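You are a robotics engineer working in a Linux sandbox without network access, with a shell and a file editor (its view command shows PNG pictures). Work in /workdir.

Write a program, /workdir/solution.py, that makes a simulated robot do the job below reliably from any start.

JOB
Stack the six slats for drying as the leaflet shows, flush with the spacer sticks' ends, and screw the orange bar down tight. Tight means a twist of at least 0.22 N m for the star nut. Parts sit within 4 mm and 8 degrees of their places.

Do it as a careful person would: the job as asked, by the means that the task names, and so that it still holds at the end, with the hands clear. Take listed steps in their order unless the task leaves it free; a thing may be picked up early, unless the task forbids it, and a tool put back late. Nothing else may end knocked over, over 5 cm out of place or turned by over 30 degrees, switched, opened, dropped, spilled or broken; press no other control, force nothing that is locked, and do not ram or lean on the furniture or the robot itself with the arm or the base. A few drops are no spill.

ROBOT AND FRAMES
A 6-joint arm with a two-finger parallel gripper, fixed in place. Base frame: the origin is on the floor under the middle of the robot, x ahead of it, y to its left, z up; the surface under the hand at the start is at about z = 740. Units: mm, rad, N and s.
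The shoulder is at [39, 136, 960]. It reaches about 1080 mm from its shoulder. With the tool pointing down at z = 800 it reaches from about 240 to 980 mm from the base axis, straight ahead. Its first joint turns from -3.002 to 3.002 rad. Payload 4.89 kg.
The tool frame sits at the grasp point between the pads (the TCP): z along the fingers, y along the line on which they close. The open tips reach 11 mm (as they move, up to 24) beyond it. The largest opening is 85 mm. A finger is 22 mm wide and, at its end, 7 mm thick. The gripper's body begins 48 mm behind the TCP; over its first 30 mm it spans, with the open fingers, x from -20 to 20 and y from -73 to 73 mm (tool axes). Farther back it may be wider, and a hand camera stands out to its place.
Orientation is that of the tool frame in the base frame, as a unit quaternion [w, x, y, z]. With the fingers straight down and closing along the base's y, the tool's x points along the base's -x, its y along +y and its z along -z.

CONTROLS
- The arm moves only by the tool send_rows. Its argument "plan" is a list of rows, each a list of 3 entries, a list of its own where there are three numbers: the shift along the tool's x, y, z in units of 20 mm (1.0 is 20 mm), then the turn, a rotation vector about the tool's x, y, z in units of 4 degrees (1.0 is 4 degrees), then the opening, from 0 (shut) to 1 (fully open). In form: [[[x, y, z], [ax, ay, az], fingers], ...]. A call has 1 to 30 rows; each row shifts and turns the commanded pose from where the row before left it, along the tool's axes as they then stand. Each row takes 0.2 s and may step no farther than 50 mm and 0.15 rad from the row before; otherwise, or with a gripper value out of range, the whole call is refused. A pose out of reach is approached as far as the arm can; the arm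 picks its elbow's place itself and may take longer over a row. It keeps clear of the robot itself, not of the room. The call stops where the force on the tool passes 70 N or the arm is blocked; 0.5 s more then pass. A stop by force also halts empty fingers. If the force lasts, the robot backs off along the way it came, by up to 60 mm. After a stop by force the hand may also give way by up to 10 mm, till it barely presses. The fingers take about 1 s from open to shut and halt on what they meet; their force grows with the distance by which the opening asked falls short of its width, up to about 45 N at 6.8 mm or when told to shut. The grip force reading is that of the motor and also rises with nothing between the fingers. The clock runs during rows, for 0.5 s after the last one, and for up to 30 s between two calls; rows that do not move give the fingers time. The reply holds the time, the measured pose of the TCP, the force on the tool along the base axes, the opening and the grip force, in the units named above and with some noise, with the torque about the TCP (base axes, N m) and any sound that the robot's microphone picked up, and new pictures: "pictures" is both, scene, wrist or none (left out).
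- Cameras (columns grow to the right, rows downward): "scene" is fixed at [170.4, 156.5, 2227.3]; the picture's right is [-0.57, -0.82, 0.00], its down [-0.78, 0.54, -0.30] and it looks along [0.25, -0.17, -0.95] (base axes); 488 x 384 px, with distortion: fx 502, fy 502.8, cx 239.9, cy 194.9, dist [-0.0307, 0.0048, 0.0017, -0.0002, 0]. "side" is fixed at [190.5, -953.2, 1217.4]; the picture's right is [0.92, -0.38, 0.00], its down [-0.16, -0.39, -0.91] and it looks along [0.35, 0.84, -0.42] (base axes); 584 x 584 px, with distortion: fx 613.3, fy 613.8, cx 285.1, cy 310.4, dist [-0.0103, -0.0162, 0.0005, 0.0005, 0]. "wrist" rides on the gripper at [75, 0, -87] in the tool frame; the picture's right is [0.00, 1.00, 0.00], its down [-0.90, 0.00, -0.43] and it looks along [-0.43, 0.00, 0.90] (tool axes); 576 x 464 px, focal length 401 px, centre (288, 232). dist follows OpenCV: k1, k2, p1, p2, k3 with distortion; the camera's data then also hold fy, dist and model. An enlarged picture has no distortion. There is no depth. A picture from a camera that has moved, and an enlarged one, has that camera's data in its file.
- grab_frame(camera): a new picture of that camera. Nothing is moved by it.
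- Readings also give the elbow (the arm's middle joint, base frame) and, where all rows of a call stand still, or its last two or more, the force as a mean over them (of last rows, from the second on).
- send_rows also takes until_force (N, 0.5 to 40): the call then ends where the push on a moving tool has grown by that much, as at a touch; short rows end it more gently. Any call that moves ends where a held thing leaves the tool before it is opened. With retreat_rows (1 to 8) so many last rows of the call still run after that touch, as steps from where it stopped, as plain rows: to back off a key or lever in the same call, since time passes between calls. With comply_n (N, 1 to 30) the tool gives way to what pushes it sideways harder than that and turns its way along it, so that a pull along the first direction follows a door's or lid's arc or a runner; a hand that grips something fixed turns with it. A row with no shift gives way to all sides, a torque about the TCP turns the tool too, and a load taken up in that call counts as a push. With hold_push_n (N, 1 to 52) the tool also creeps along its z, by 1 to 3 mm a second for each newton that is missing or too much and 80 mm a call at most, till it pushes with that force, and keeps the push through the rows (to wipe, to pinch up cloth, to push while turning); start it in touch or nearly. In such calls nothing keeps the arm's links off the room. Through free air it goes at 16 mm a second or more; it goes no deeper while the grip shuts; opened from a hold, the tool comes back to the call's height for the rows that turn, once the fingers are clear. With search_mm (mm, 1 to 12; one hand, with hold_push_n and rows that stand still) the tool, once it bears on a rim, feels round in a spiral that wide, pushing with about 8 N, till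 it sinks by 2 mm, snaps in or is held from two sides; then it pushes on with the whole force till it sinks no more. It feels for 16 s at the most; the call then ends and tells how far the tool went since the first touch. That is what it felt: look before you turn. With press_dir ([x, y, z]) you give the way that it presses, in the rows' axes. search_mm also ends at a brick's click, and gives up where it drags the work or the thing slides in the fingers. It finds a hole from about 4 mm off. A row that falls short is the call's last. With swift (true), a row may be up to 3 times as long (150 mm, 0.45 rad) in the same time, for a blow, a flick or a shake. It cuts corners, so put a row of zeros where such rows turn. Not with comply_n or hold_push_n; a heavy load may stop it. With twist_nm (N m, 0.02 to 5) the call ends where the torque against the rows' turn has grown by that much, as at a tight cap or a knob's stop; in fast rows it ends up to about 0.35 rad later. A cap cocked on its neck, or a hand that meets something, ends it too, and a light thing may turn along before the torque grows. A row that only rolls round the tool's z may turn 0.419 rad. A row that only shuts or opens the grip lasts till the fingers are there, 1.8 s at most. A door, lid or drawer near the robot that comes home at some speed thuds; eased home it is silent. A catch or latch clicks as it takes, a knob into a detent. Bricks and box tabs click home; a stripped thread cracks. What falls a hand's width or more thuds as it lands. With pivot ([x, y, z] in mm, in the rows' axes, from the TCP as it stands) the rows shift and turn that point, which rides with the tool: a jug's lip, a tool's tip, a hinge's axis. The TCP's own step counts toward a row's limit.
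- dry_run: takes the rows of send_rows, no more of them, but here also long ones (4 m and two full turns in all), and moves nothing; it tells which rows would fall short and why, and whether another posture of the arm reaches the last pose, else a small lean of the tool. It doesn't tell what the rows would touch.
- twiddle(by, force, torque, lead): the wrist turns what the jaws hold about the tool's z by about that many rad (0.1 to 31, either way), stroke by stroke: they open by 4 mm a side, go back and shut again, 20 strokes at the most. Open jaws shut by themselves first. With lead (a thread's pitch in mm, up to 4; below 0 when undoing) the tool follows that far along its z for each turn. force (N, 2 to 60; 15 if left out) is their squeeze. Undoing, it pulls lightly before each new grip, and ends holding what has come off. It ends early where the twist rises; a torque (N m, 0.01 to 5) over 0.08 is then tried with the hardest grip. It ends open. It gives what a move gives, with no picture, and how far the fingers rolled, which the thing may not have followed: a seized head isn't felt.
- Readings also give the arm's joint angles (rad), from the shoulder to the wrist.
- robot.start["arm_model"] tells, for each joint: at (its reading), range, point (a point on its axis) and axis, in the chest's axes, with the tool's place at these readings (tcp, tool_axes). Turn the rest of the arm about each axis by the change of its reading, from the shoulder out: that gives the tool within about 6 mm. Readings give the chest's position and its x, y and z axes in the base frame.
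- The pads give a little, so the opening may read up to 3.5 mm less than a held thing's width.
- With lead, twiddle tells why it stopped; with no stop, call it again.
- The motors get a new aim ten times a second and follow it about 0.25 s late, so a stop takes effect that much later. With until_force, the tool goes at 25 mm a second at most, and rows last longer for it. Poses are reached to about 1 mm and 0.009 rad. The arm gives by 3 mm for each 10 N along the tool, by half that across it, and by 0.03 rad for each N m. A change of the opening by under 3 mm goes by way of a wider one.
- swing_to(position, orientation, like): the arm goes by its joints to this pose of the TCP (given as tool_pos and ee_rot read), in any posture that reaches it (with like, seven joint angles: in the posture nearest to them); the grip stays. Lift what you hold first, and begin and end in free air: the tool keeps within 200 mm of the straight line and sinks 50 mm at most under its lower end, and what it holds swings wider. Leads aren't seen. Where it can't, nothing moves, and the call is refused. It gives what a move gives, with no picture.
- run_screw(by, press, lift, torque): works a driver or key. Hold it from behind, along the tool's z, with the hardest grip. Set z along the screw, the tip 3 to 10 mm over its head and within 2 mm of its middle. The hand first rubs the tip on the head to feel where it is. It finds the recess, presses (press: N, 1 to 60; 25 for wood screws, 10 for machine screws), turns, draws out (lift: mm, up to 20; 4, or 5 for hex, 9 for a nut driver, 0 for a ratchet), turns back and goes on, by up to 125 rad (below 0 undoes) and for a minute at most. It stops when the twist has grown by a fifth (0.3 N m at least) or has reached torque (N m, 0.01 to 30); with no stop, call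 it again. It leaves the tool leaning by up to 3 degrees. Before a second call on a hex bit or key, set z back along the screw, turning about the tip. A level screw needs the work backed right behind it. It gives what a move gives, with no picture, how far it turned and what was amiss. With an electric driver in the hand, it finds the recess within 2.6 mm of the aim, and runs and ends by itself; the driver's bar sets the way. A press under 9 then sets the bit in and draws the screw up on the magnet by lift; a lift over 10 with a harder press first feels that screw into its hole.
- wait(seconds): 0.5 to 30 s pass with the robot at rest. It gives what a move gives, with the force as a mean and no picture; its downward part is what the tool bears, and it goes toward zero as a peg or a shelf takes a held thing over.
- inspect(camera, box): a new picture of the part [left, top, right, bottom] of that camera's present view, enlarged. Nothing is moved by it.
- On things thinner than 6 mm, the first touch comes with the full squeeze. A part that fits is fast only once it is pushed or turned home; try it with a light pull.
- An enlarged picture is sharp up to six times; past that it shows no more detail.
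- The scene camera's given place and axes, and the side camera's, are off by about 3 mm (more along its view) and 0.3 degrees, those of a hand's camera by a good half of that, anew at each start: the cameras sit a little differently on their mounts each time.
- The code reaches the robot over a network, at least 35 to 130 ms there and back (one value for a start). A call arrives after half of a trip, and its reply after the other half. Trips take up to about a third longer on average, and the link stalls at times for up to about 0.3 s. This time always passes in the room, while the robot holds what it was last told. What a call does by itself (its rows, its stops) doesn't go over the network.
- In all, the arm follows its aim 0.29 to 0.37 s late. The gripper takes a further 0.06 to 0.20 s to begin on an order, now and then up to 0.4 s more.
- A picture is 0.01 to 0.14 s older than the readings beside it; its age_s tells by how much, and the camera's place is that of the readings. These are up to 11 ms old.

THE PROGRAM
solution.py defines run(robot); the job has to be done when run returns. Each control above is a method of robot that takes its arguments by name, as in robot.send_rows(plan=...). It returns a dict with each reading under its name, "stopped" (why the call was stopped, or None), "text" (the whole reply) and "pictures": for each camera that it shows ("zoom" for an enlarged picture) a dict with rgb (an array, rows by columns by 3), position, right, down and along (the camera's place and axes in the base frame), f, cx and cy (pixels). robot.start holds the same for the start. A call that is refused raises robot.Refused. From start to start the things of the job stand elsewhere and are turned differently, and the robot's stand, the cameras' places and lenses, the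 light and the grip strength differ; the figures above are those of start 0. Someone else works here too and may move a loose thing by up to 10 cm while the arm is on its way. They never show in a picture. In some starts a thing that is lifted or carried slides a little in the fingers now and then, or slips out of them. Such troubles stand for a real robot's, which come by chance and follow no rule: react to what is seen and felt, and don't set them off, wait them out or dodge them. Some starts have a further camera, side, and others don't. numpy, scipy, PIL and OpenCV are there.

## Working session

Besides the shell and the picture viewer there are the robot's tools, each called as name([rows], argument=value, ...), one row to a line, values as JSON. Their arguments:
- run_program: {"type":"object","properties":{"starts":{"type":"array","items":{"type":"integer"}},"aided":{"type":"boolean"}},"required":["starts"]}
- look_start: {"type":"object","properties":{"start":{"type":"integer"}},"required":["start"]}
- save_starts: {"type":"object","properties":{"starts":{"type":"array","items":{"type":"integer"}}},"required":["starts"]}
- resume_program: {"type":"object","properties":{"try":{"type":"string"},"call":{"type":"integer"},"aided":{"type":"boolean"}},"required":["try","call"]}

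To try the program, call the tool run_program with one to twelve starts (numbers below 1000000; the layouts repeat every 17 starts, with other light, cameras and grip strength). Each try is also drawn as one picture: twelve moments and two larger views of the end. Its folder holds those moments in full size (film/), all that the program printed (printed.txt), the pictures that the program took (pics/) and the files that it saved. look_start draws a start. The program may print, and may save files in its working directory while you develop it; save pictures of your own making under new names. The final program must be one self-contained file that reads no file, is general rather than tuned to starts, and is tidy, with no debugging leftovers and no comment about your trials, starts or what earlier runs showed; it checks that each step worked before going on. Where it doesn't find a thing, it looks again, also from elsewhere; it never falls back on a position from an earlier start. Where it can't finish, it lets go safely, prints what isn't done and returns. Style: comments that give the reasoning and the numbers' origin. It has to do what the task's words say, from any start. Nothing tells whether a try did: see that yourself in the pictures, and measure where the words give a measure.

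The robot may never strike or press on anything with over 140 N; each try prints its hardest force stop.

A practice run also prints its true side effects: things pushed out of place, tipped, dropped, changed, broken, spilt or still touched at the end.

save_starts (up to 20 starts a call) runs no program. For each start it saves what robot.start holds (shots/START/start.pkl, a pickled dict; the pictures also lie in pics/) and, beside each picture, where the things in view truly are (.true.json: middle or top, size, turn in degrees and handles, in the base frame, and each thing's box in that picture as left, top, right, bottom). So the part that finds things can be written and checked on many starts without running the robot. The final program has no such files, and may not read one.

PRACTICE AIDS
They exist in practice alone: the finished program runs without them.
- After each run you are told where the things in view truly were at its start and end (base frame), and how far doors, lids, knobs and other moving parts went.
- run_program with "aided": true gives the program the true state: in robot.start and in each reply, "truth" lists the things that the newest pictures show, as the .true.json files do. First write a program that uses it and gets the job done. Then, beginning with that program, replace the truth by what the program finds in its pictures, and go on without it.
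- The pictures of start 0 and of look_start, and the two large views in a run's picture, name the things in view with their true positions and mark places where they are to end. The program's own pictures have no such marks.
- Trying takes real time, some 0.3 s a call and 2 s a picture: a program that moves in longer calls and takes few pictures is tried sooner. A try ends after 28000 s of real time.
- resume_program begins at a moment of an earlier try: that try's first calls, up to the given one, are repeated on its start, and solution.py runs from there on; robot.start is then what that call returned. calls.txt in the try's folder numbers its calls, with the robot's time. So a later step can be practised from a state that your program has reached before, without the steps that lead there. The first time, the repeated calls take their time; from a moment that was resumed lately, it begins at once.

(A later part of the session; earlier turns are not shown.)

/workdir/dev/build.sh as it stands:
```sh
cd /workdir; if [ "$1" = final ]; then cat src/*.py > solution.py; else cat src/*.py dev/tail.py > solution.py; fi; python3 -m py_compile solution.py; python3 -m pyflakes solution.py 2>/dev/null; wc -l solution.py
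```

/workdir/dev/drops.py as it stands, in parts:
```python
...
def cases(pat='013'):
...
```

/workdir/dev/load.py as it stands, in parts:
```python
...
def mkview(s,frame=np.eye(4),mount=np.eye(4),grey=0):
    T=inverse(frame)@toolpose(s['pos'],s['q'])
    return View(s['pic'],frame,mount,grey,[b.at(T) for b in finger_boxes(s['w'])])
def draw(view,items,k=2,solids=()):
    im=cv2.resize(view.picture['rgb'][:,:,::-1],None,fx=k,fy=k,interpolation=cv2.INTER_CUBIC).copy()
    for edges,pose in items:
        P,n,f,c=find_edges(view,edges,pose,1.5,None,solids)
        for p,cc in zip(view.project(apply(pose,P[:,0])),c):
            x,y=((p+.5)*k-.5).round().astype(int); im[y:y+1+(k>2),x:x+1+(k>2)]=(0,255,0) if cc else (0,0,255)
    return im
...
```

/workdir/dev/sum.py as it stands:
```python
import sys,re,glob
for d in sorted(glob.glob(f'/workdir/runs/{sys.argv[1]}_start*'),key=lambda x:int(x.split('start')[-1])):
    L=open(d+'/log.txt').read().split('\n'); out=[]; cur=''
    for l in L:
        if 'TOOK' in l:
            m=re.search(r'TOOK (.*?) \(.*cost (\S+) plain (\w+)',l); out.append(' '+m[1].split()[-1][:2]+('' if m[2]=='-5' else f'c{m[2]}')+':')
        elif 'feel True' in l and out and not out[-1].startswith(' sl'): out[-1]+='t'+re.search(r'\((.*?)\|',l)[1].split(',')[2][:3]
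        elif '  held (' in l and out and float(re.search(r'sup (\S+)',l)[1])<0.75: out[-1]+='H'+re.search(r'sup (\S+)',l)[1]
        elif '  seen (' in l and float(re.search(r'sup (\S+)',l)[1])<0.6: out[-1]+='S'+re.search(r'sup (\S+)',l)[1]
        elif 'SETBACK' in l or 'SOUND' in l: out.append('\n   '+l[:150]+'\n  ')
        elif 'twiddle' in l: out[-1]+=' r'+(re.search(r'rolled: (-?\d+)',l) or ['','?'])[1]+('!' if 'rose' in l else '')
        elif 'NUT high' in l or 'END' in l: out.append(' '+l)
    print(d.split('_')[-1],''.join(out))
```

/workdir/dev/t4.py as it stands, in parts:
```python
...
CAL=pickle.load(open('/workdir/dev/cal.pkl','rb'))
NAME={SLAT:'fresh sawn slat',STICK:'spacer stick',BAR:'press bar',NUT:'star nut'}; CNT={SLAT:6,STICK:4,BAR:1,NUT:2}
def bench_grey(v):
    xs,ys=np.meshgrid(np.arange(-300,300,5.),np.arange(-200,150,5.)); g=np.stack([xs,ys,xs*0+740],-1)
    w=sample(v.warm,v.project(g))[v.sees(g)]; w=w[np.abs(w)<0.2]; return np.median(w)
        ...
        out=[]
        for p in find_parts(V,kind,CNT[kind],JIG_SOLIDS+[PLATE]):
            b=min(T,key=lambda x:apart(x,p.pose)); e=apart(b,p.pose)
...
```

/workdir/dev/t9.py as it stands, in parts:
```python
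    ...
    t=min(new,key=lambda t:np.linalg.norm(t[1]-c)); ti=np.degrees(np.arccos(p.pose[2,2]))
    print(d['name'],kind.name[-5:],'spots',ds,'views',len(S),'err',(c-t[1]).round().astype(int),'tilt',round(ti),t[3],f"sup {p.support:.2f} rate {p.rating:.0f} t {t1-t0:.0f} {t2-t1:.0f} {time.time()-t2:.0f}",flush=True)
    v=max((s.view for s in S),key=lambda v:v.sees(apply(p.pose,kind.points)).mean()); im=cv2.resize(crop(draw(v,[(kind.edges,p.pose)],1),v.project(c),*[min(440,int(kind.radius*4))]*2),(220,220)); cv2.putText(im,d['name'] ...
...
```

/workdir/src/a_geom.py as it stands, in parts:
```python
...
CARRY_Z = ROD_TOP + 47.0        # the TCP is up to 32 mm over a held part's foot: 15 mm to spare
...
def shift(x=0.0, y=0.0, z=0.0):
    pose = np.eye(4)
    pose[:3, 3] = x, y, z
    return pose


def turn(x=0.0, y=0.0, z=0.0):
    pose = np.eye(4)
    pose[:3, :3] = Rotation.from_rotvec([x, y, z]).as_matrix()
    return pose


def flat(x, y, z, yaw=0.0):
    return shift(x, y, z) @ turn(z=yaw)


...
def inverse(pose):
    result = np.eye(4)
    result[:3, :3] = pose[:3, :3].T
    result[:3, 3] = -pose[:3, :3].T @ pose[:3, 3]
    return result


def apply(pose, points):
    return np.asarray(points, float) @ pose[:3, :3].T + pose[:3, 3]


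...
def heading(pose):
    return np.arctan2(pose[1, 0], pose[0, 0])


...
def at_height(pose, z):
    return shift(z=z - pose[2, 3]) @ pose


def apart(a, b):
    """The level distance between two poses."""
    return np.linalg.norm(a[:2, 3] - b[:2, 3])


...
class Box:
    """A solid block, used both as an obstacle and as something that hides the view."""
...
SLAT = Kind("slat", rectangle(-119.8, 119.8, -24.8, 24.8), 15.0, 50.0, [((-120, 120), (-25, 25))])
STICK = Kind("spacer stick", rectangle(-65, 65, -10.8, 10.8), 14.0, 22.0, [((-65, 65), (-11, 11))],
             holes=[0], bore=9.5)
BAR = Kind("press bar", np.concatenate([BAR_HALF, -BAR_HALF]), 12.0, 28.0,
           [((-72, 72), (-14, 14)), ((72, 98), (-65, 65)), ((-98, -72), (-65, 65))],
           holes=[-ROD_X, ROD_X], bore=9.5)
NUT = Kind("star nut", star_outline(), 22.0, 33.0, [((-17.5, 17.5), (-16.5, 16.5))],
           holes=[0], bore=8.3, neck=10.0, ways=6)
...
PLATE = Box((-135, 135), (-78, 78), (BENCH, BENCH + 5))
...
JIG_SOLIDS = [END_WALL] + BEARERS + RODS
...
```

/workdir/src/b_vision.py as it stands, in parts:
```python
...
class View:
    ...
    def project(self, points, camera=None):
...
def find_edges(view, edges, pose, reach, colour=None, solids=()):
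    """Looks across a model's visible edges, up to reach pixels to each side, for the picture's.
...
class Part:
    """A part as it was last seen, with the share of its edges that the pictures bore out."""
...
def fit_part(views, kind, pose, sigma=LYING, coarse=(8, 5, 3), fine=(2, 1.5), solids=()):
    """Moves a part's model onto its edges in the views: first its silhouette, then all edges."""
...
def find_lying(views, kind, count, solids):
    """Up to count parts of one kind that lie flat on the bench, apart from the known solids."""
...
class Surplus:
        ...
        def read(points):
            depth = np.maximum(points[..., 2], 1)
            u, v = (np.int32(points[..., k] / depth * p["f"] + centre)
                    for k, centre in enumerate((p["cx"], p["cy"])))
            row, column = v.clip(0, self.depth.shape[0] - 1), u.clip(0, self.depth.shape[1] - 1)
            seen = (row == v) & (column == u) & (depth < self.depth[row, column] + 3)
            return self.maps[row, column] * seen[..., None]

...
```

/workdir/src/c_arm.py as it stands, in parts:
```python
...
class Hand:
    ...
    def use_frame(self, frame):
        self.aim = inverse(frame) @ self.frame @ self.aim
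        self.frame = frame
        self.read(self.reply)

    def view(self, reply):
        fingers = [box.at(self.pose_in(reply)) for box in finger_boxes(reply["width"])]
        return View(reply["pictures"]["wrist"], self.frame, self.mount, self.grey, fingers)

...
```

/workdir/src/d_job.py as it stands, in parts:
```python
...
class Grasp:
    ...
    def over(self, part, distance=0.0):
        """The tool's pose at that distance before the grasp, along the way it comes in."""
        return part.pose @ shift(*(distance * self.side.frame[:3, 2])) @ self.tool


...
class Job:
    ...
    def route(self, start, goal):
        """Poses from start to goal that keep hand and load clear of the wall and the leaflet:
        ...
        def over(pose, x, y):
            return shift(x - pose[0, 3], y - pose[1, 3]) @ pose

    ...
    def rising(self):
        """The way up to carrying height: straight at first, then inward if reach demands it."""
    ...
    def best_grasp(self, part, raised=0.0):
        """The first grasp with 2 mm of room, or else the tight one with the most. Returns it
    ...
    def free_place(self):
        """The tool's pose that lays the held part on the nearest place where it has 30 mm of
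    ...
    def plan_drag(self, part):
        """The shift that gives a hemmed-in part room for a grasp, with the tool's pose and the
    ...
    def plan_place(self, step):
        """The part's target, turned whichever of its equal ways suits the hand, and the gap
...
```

```bash
cd /workdir; nproc; sed -i 's/find_parts(/find_lying(/' dev/t4.py; sed -i 's/ rate {p.rating:.0f}//' dev/t9.py; time python3 dev/t4.py
```

```text
2
start 0 -0.02
   slat 6 0.93:0.7,-0 0.84:0.7,0 0.94:0.3,-0 0.77:0.7,-0 0.70:0.5,-0 0.80:0.3,-0
   press  1 0.94:0.5,0
   spacer 4 0.97:0.2,0 0.92:0.9,0 0.93:0.3,-0 0.87:0.1,-0
   star n 2 0.95:0.3,-0 0.87:0.3,-0
   t 5.3
start 3 -0.03
   slat 6 0.86:1.4,-0 0.80:0.7,-0 0.84:0.6,-0 0.78:0.5,-0 0.80:0.7,0 0.78:0.9,0
   press  1 0.86:0.9,0
   spacer 4 0.88:0.9,-0 0.85:1.0,0 0.79:0.5,1 0.75:1.1,0
   star n 2 0.88:0.9,-0 0.82:0.3,0
   t 5.8
start 4 -0.0
   slat 6 0.92:0.6,0 0.91:0.8,-0 0.89:0.3,0 0.78:0.8,0 0.83:0.7,-0 0.79:0.5,0
   press  1 0.95:0.4,0
   spacer 4 0.92:0.4,1 0.95:1.0,0 0.95:0.6,-0 0.90:0.9,0
   star n 2 0.93:0.8,-0 0.91:0.3,-1
   t 5.4
start 5 -0.07
   slat 6 0.95:0.7,0 0.87:0.8,-0 0.88:0.1,0 0.80:0.3,0 0.78:0.3,-0 0.79:0.3,0
   press  1 0.96:0.5,0
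   spacer 4 0.93:0.7,0 0.93:0.9,-0 0.93:0.5,-0 0.87:0.7,0
   star n 2 0.95:0.5,0 0.91:0.4,1
   t 5.5
start 8 -0.06
   slat 6 0.92:0.8,-0 0.94:1.2,0 0.90:0.9,0 0.89:0.7,0 0.80:0.3,-0 0.83:0.1,-0
   press  1 0.97:0.7,0
   spacer 4 0.95:0.4,0 0.92:0.8,-0 0.95:0.8,0 0.88:0.4,0
   star n 2 0.94:0.9,-0 0.88:0.8,-1
   t 5.3
start 11 0.0
   slat 6 0.93:0.3,-0 0.89:0.9,-0 0.85:0.4,0 0.85:0.7,-0 0.77:0.1,-0 0.72:0.6,-0
   press  1 0.97:1.1,0
   spacer 4 0.96:0.8,1 0.98:0.5,-0 0.83:0.6,-0 0.86:1.0,-0
   star n 2 0.91:0.3,0 0.88:0.4,0
   t 4.9
start 14 -0.06
   slat 6 0.86:0.3,0 0.85:0.3,-0 0.72:0.9,0 0.79:0.1,0 0.76:0.3,-0
   press  1 0.88:0.9,0
   spacer 4 0.86:1.2,-0 0.88:0.6,-0 0.77:1.2,-0 0.75:1.1,1
   star n 2 0.83:0.6,-0 0.81:0.3,-0
   t 4.9
start 15 -0.09
   slat 6 0.91:0.9,-0 0.93:0.4,-0 0.87:1.0,-0 0.84:1.4,0 0.81:0.8,0 0.83:0.8,-0
   press  1 0.89:0.4,0
   spacer 4 0.95:0.2,-0 0.94:0.5,-0 0.83:0.5,0 0.80:0.2,0
   star n 2 0.92:1.3,-1 0.88:0.8,-0
   t 4.9
real	0m42.660s
user	0m42.459s
sys	0m0.356s
```

```bash
cd /workdir; python3 - <<'E'
import pickle
L=pickle.load(open('dev/layouts.pkl','rb'))
print(L.keys()); f,items=L[0]; print(f); 
for n,p in items: print(n,p[:3,3].round())
E
cat dev/t6.py | head -60; cat dev/drop.py
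```

```text
dict_keys([0, 1, 2, 3, 4, 5, 6, 7, 8, 9, 10, 11, 12, 13, 14, 15, 16])
[[-2.92215516e-04  9.99999957e-01  0.00000000e+00  6.00199540e+02]
 [-9.99999957e-01 -2.92215516e-04  0.00000000e+00 -3.54105456e+01]
 [ 0.00000000e+00  0.00000000e+00  1.00000000e+00  0.00000000e+00]
 [ 0.00000000e+00  0.00000000e+00  0.00000000e+00  1.00000000e+00]]
fresh sawn slat [-220.  -69.  740.]
fresh sawn slat [218. -77. 740.]
spacer stick [-166.   97.  740.]
spacer stick [273. 147. 740.]
fresh sawn slat [-299. -115.  740.]
fresh sawn slat [ 300. -129.  740.]
spacer stick [-297.  251.  740.]
spacer stick [155. -44. 740.]
fresh sawn slat [-415.  -46.  740.]
fresh sawn slat [ 437. -122.  740.]
press bar [   3. -154.  740.]
star nut [-146. -200.  740.]
star nut [ 144. -173.  740.]
leaflet [-24. 316. 740.]
exec(open('/workdir/dev/load.py').read())
CAL=pickle.load(open('/workdir/dev/cal.pkl','rb'))
for i in CAL:
    D=pickle.load(open(f'/workdir/runs/009_start{i}/S.pkl','rb')); S={s['tag']:s for s in D['S']}
    f,m=CAL[i]; g=bench_grey(mkview(S['b0'],f,m))
    V=[mkview(S[k],f,m,g) for k in ('s0','s1')]
    print(i,find_wall(V)); continue
    raw=top_view(V,[(v.warm+1)/2 for v in V],xs,ys,BENCH)
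    ev=top_view(V,[ramp(v.warm,-0.05,-0.2).astype(np.float32) for v in V],xs,ys,BENCH)
    c=np.cumsum(ev.mean(0)); k=c.argmax()
    print(i,xs[k]+1,round(c[k],1),np.median(raw,0)[50:110:4])

def _T(job,name=None):
    h=job.hand; return [(t['name'],apply(inverse(h.frame),t['centre']),np.degrees(wrap(np.radians(t['yaw'])-heading(h.frame))),t['tilt']) for t in h.reply['truth'] if name is None or name in t['name']]
def _work(job):
    h=job.hand; job.prepare()
    seed=int(abs(h.frame[0,3]*10))%1000; rng=np.random.default_rng(seed)
    if seed%2==0 or True:
        for kind in (SLAT,STICK,BAR,NUT):
            p=min((p for p in job.loose if p.kind is kind),key=lambda p:apart(p.pose,shift(330,0)))
            a=p.pose@shift(x=25*(kind is STICK),z=kind.height+tip_reach(0))@DOWN
            if not h.reaches(at_height(a,CARRY_Z)): a=a@turn(z=np.pi)
            if not h.reaches(at_height(a,CARRY_Z)) or h.room(a,0,job.room)<10: continue
            try:
                h.opening=0.; job.travel(shift(z=12)@a); h.look(); t0=min(_T(job,kind.name),key=lambda t:np.linalg.norm(t[1]-p.pose[:3,3]))
                h.feel(shift(z=-5)@a,1.0,4.0); b=h.aim.copy()
                g=shift(*(p.pose[:3,1]*15))@shift(z=-1)@b
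                h.follow(h.line(b,g,2.0)); f=h.force; h.move(shift(z=14)@g); h.look()
                t1=min(_T(job,kind.name),key=lambda t:np.linalg.norm(t[1]-p.pose[:3,3]))
                print('drag',kind.name,'F',f.round(1),'moved',(p.pose[:3,:3].T@(t1[1]-t0[1])).round(1),'yaw',round(t1[2]-t0[2]),'tilt',t1[3])
            except Setback as e: print('drag setback',e)
    job.survey()
    for k in range(4 if seed%2 else 1):
        try: job.do(job.steps[k])
        except Setback as e: print('do',e); job.free_hand(); job.survey(); break
    D=[]
    for kind in (NUT,STICK,SLAT,NUT,STICK,SLAT,BAR,SLAT):
        ps=[p for p in job.loose if p.kind is kind and p.pose[2,3]<741 and p.support>.7]
        if not ps: continue
        try:
            p=min(ps,key=lambda p:job.best_grasp(p,7. if kind is NUT else 2.5)[0])
            job.take(p,7. if kind is NUT else 2.5)
            o=job.loose[rng.integers(len(job.loose))].pose[:2,3] if rng.random()<.7 else np.zeros(2)
            o=np.clip(o+rng.normal(0,35,2),[-330,-150],[450,40])
            g=flat(*o,CARRY_Z,rng.uniform(-3,3))@DOWN@turn(x=rng.normal(0,.15))
            if not h.reaches(g): g=g@turn(z=np.pi)
            job.travel(shift(-20)@g); h.opening=85.; job.held=None; h.move(shift(20)@g,8.,still=3)
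            known=[(q.kind.name,q.pose) for q in job.loose]; stack=[(s.kind.name,s.part.pose) for s in job.steps if s.part]
            n0=len(_REC); job.look_round([*o,750]); R=[r for _,_,r in _REC[n0:] if r.get('pictures')]
            S=job.survey_pictures()
            D.append(dict(kind=kind.name,spot=o,known=known,stack=stack,close=R,survey=S,frame=h.frame,mount=h.mount,grey=h.grey,room=[(b.half,b.pose) for b in job.room]))
            job.find_loose([h.view(r) for r in S])
            T={(t['name'],tuple(t['centre'])):t for r in R for t in r['truth'] if kind.name in t['name']}
            print('drop',kind.name,o.round(),[(apply(inverse(h.frame),t['centre']).round().tolist(),t['tilt']) for t in T.values() if np.linalg.norm(apply(inverse(h.frame),t['centre'])[:2]-o)<90])
        except Setback as e: print('setback',e); job.free_hand(); job.survey()
    _pk.dump(D,open('D.pkl','wb')); _REC[:]=[]
Job.work=_work
```

```bash
cd /workdir; cat > dev/t10.py <<'E'
exec(open('/workdir/dev/t4.py').read().split("if __name__")[0])
i=14
D=pickle.load(open(f'/workdir/runs/009_start{i}/S.pkl','rb')); S={s['tag']:s for s in D['S']}
f,m=CAL[i]; g=bench_grey(mkview(S['b0'],f,m))
V=[mkview(S[k],f,m,g) for k in ('b0','s0','s1','s2','s3','s4')]
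T=[inverse(f)@flat(*t['centre'][:2],740,np.radians(t.get('yaw',0))) for t in D['T'] if t['name']==NAME[SLAT]]
for t in T:
    p=fit_part(V,SLAT,t,solids=JIG_SOLIDS+[PLATE]); print(t[:2,3],round(p.support,2),apart(p.pose,t))
P=find_lying(V,SLAT,6,JIG_SOLIDS+[PLATE])
miss=[t for t in T if min(apart(t,p.pose) for p in P)>10]; print(miss[0][:2,3])
ims=[draw(v,[(SLAT.edges,miss[0])],1) for v in V]
cv2.imwrite('dev/a.png',np.vstack([np.hstack(ims[:3]),np.hstack(ims[3:])]))
E
python3 dev/t10.py
```

```text
[-218.97 -111.3 ] 0.76 0.2878043985539716
[ 215.2 -107.8] 0.8 0.10200389997015545
[-288.26 -109.77] 0.38 0.9634715893566274
[295.18 -60.56] 0.85 0.2742651289045247
[-417.66 -104.6 ] 0.72 0.8662014809897477
[479.82 -14.91] 0.86 0.34810426425214247
[-288.26 -109.77]
```

View /workdir/dev/a.png

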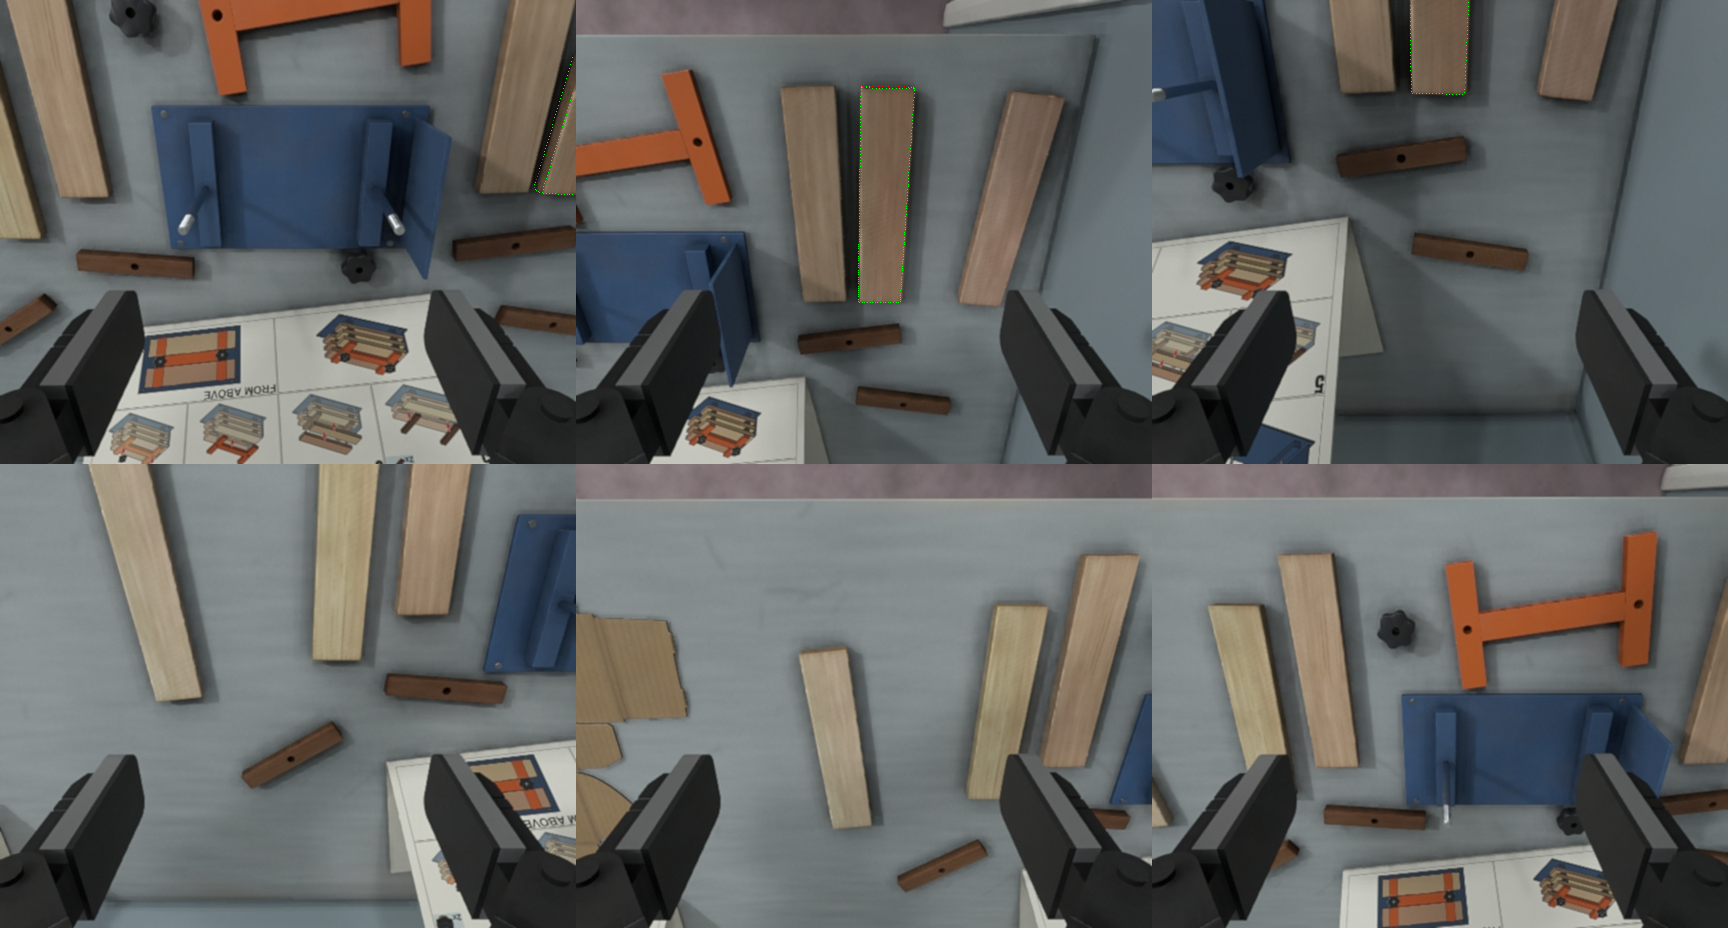

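```bash
cd /workdir; cat >> dev/t10.py <<'E'
p=fit_part(V,SLAT,miss[0],solids=JIG_SOLIDS+[PLATE]); print(inverse(miss[0])@p.pose)
for k,v in enumerate(V):
    e,n,f,c=find_edges(v,SLAT.edges,p.pose,1.5,None,JIG_SOLIDS+[PLATE])
    if not len(e): continue
    m=((v.project(apply(p.pose,e[:,0]))-f)*n).sum(1)
    keys={}
    for ee,mm,cc in zip(e,m,c): keys.setdefault((tuple(ee[1].round().astype(int)),tuple(ee[2].round().astype(int)),tuple(ee[3].round().astype(int))),[]).append((mm,cc))
    for kk,vv in keys.items():
        vv=np.array(vv); print(k,[list(map(int,a)) for a in kk],len(vv),'miss',np.median(vv[:,0]).round(2),'clear',vv[:,1].mean().round(2))
E
python3 dev/t10.py | tail -40
```

```text
[-218.97 -111.3 ] 0.76 0.2878043985539716
[ 215.2 -107.8] 0.8 0.10200389997015545
[-288.26 -109.77] 0.38 0.9634715893566274
[295.18 -60.56] 0.85 0.2742651289045247
[-417.66 -104.6 ] 0.72 0.8662014809897477
[479.82 -14.91] 0.86 0.34810426425214247
[-288.26 -109.77]
[[ 1.    0.01  0.    0.2 ]
 [-0.01  1.    0.   -0.94]
 [-0.   -0.    1.   -0.  ]
 [ 0.    0.    0.    1.  ]]
0 [[1, 0, 0], [0, 0, 1], [0, -1, 0]] 35 miss 1.53 clear 0.31
0 [[0, 1, 0], [0, 0, 1], [1, 0, 0]] 12 miss -0.01 clear 1.0
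0 [[1, 0, 0], [0, 0, -1], [0, -1, 0]] 44 miss 0.1 clear 0.82
0 [[0, 0, 1], [0, -1, 0], [1, 0, 0]] 4 miss 1.97 clear 0.25
1 [[1, 0, 0], [0, 0, 1], [0, -1, 0]] 79 miss 0.19 clear 0.89
1 [[0, 1, 0], [0, 0, 1], [1, 0, 0]] 16 miss 0.52 clear 1.0
1 [[-1, 0, 0], [0, 0, 1], [0, 1, 0]] 79 miss 0.27 clear 0.54
1 [[0, -1, 0], [0, 0, 1], [-1, 0, 0]] 16 miss 0.46 clear 0.94
1 [[1, 0, 0], [0, 0, -1], [0, -1, 0]] 79 miss 0.08 clear 0.94
1 [[0, -1, 0], [0, 0, -1], [-1, 0, 0]] 16 miss 1.49 clear 0.56
1 [[0, 0, 1], [-1, 0, 0], [0, -1, 0]] 4 miss -1.2 clear 0.75
1 [[0, 0, 1], [0, -1, 0], [1, 0, 0]] 4 miss 0.67 clear 0.5
1 [[0, 0, 1], [0, 1, 0], [-1, 0, 0]] 4 miss -0.22 clear 1.0
2 [[1, 0, 0], [0, 0, 1], [0, -1, 0]] 24 miss -0.47 clear 0.67
2 [[0, 1, 0], [0, 0, 1], [1, 0, 0]] 16 miss -0.0 clear 1.0
2 [[-1, 0, 0], [0, 0, 1], [0, 1, 0]] 25 miss 1.13 clear 0.04
```

```bash
cd /workdir; cat > dev/t11.py <<'E'
exec(open('/workdir/dev/drops.py').read().split("if __name__")[0])
# supports of flat fits started at the true place, by true attitude
out={}
for d in cases():
    h=d['h']; V=[h.view(r) for r in d['survey']+d['close']]
    solids=d['room']+JIG_SOLIDS+[PLATE]
    for t in d['truth']:
        kind=t[0]; isflat=abs(t[1][2]-740-kind.height/2)<1 and (t[3]<3 or (t[3]>177 and kind is not NUT))
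        if t not in d['new'] if False else not any(t is n for n in d['new']):
            if not d['name'].endswith('.0'): continue
        if t[1][2]>775: continue
        s=[fit_part(V,kind,flat(*t[1][:2],740,t[2]),fine=f,solids=solids).support for f in ((2,1.5),(3,2))]
        out.setdefault((kind.name,isflat),[]).append((round(s[0],2),round(s[1],2),t[3],int(t[1][2])))
for k,v in sorted(out.items()):
    v=sorted(v); print(k,len(v)); print('   ',[tuple(map(float,x)) for x in (v[:8] if k[1] else v[::-1][:10])])
E
time python3 dev/t11.py
```

```text
('press bar', np.False_) 4
    [(0.48, 0.61, 7.0, 759.0), (0.37, 0.49, 8.0, 758.0), (0.34, 0.4, 1.0, 760.0), (0.27, 0.34, 8.0, 758.0)]
('press bar', True) 7
    [(0.53, 0.55, 0.0, 745.0), (0.74, 0.83, 0.0, 745.0), (0.87, 0.91, 0.0, 746.0), (0.9, 0.94, 0.0, 745.0), (0.95, 0.95, 0.0, 746.0), (0.95, 0.96, 0.0, 745.0), (0.96, 0.98, 0.0, 745.0)]
('slat', np.False_) 20
    [(0.39, 0.51, 167.0, 774.0), (0.38, 0.39, 0.0, 770.0), (0.37, 0.46, 2.0, 760.0), (0.37, 0.43, 167.0, 774.0), (0.36, 0.37, 0.0, 771.0), (0.32, 0.4, 16.0, 762.0), (0.32, 0.33, 8.0, 771.0), (0.28, 0.34, 0.0, 770.0), (0.27, 0.37, 170.0, 765.0), (0.27, 0.28, 0.0, 771.0)]
('slat', True) 36
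    [(0.42, 0.43, 0.0, 746.0), (0.45, 0.45, 0.0, 746.0), (0.5, 0.57, 0.0, 746.0), (0.52, 0.53, 0.0, 746.0), (0.53, 0.54, 0.0, 746.0), (0.56, 0.58, 0.0, 746.0), (0.72, 0.8, 0.0, 746.0), (0.73, 0.79, 0.0, 747.0)]
('spacer stick', np.False_) 18
    [(0.58, 0.6, 90.0, 751.0), (0.55, 0.64, 176.0, 751.0), (0.53, 0.6, 176.0, 751.0), (0.48, 0.6, 176.0, 751.0), (0.45, 0.57, 176.0, 751.0), (0.44, 0.53, 161.0, 755.0), (0.42, 0.52, 161.0, 755.0), (0.41, 0.52, 17.0, 758.0), (0.39, 0.46, 90.0, 751.0), (0.38, 0.45, 90.0, 751.0)]
('spacer stick', True) 27
    [(0.43, 0.47, 180.0, 746.0), (0.65, 0.69, 180.0, 747.0), (0.74, 0.8, 180.0, 746.0), (0.74, 0.81, 0.0, 746.0), (0.74, 0.82, 0.0, 746.0), (0.74, 0.86, 0.0, 747.0), (0.74, 0.87, 0.0, 747.0), (0.76, 0.83, 0.0, 746.0)]
('star nut', np.False_) 29
    [(0.58, 0.65, 180.0, 764.0), (0.5, 0.64, 180.0, 764.0), (0.5, 0.64, 180.0, 764.0), (0.49, 0.65, 180.0, 764.0), (0.49, 0.61, 180.0, 764.0), (0.47, 0.52, 180.0, 756.0), (0.45, 0.64, 180.0, 756.0), (0.45, 0.55, 90.0, 767.0), (0.44, 0.51, 180.0, 756.0), (0.44, 0.48, 90.0, 756.0)]
('star nut', True) 17
    [(0.62, 0.62, 0.0, 751.0), (0.79, 0.83, 0.0, 751.0), (0.81, 0.87, 0.0, 750.0), (0.81, 0.88, 0.0, 750.0), (0.81, 0.9, 0.0, 750.0), (0.82, 0.88, 0.0, 750.0), (0.83, 0.85, 0.0, 751.0), (0.84, 0.86, 0.0, 750.0)]
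real	0m29.622s
user	0m29.255s
sys	0m0.478s
```

```bash
cd /workdir; cat > dev/t12.py <<'E'
exec(open('/workdir/dev/load.py').read())
L=pickle.load(open('/workdir/dev/layouts.pkl','rb')); TN={'fresh sawn slat':SLAT,'spacer stick':STICK,'press bar':BAR,'star nut':NUT}
def mkjob(i):
    f,items=L[i]
    class R:
        start=dict(tool_pos=[521,206,1049],ee_rot=[0,0,1,0],width=85.,wrist_force=[0,0,0])
    j=Job(R); j.hand.use_frame(f)
    lf=[p for n,p in items if n=='leaflet'][0]; lf=lf if abs(heading(lf))<1.6 else lf@turn(z=np.pi)
    pose=lf@shift(y=-96.5); slope=turn(x=np.radians(55))
    j.room=[Box((-216, 216), (-4, 326), (-40, 7), pose @ slope),Box((-216, 216), (-7, 195), (0, 6), pose),Box((-778,-478), (-1500, 1000), (0, 2500))]
    j.loose=[Part(TN[n],p) for n,p in items if n in TN]
    return j
if __name__=='__main__':
  for i in L:
    j=mkjob(i); t=time.time(); out=[]
    for st in j.steps:
        r=sorted(((j.best_grasp(p,st.raised),p) for p in j.loose if p.kind is st.kind),key=lambda x:x[0][0])
        (rating,g),p=r[0]
        if g is None:
            pl=j.plan_drag(p); out.append(f"{st.kind.name.split()[-1][:2]}:NONE({p.pose[0,3]:.0f},{p.pose[1,3]:.0f}) drag={None if pl is None else pl[0][:2,3].round()}")
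        else:
            s=f"{st.kind.name.split()[-1][:2]}:{rating:.0f}"
            j.loose.remove(p); j.held=Part(p.kind,g.held); j.hand.pose=j.hand.aim=g.over(p); j.hand.width=g.side.width
            if not g.plain:
                try: fp=j.free_place(); s+=f"->({fp[0,3]:.0f},{fp[1,3]:.0f})"
                except Setback as e: s+='->NOPLACE'
            else:
                try:
                    tg,gap=j.plan_place(st); s+=f"g{gap}"*(gap>0)
                    j.route(j.rising()[-1],at_height(tg@inverse(j.held.pose),CARRY_Z))
                except Setback as e: s+='!'+str(e)
            out.append(s); j.held=None
        if p in j.loose: j.loose.remove(p)
        st.part=Part(st.kind,st.target)
    print(i,' '.join(out),f"t {time.time()-t:.0f}",flush=True)
E
time python3 dev/t12.py
```

```text
0 sl:-5 sl:-5 st:-5g6 st:-5 sl:-5 sl:-5 st:39->(-309,92) st:42->(177,-108) sl:-5 sl:11 ba:-5 nu:-5 nu:-5 t 2Traceback (most recent call last):
  File "/workdir/dev/t12.py", line 15, in <module>
    j=mkjob(i); t=time.time(); out=[]
  File "/workdir/dev/t12.py", line 8, in mkjob
    lf=[p for n,p in items if n=='leaflet'][0]; lf=lf if abs(heading(lf))<1.6 else lf@turn(z=np.pi)
       ~~~~~~~~~~~~~~~~~~~~~~~~~~~~~~~~~~~~^^^
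IndexError: list index out of range

real	0m2.633s
user	0m2.754s
sys	0m0.043s
```

```bash
cd /workdir; sed -i "s/lf=\[p for n,p in items if n=='leaflet'\]\[0\]/lf=([p for n,p in items if n=='leaflet']+[flat(0,310,740)])[0]/" dev/t12.py; sed -i "s/        (rating,g),p=r\[0\]/        if not r: out.append('MISSING'); continue\n        (rating,g),p=r[0]/" dev/t12.py; time python3 dev/t12.py
```

```text
0 sl:-5 sl:-5 st:-5g6 st:-5 sl:-5 sl:-5 st:39->(-309,92) st:42->(177,-108) sl:-5 sl:11 ba:-5 nu:-5 nu:-5 t 2
1 sl:-5 sl:-5 st:-5g6 st:-5 sl:-5 sl:-5 st:-5 st:30->(-210,12) sl:-5 sl:5 ba:-5 nu:-5 nu:-5 t 1
2 sl:-5 sl:-5 st:-5g6 st:-5 sl:-5 sl:-5 st:-3 st:8 sl:-5 sl:-5 ba:-5 nu:-5 nu:60->(216,-28) t 2
3 sl:-5 sl:-5 st:-5g6 st:-5 sl:-5 sl:-5 st:-5 st:38->(240,77) sl:-5 sl:-5 ba:-5 nu:-5 nu:24 t 0
4 sl:-5 sl:-5 st:-5g6 st:-5 sl:-5 sl:-5 st:-5 st:-5 sl:-5 sl:-5 ba:-5 nu:30 nu:49->(214,31) t 1
5 sl:-5 sl:-5 st:-5g6 st:-5 sl:-5 sl:-5 st:32->(-330,120) st:100->(297,113) sl:-5 sl:-5 ba:-5 nu:-5 nu:60->(-353,-121) t 1
6 sl:-5 sl:-5 st:-5g6 st:-5 sl:-5 sl:-5 st:-5 st:30->(252,45) sl:-5 sl:8 ba:-5 nu:-5 nu:-5 t 1
7 sl:-5 sl:-5 st:-5g6 st:-5 sl:-5 sl:-5 st:-5 st:-5 sl:-5 sl:-5 ba:-5 nu:-5 nu:-5 t 0
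8 sl:-5 sl:-5 st:-5g6 st:-5 sl:-5 sl:-5 st:-5 st:-5 sl:-5 sl:-5 ba:-5 nu:30 nu:49->(-353,-30) t 1
9 sl:-5 sl:-5 st:-5g6 st:-5 sl:-5 sl:-5 st:-5 st:-5 sl:-5 sl:-5 ba:-5 nu:-5 nu:-5 t 0
10 sl:-5 sl:-5 st:-5g6 st:-5 sl:-5 sl:-5 st:43->(313,-20) st:74->(-276,-5) sl:-5 sl:36 ba:-5 nu:-5 nu:-5 t 1
11 sl:-5 sl:-5 st:-5g6 st:-5 sl:-5 sl:-5 st:-5 st:-5 sl:0 sl:3 ba:-5 nu:-5 nu:-5 t 1
12 sl:-5 sl:-5 st:-5g6 st:-5 sl:-5 sl:-5 st:-5 st:43->(269,8) sl:-5 sl:0 ba:-5 nu:-5 nu:-5 t 0
13 sl:-5 sl:-5 st:-5g6 st:-5 sl:-5 sl:-5 st:-5 st:-5 sl:-5 sl:0 ba:-5 nu:-5 nu:-5 t 1
14 sl:-5 sl:-5 st:-5g6 st:-5 sl:-5 sl:-3 st:-5 st:43->(257,2) sl:-5 sl:16 ba:-5 nu:-5 nu:49->(-211,63) t 2
15 sl:-5 sl:-5 st:-5g6 st:-5 sl:-5 sl:-5 st:-5 st:-5 sl:40->(-205,-90) sl:91->(-348,-23) ba:-5 nu:-5 nu:49->(179,124) t 8
16 sl:-5 sl:-5 st:-5g6 st:-5 sl:-5 sl:-5 st:49->(-294,60) st:85->(288,56) sl:-5 sl:-5 ba:-5 nu:-5 nu:30 t 1
real	0m22.475s
user	0m22.640s
sys	0m0.024s
```

```bash
cd /workdir; python3 - <<'E'
s=open('dev/sum.py').read()
s=s.replace("elif 'SETBACK' in l or 'SOUND' in l:","elif any(k in l for k in ('SETBACK','SOUND','SEEK','DRAG','REOPEN','drift')):").replace("'NUT high' in l","'NUT ok' in l")
open('dev/sum.py','w').write(s)
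E
sh dev/build.sh
```

```text
1848 solution.py
```

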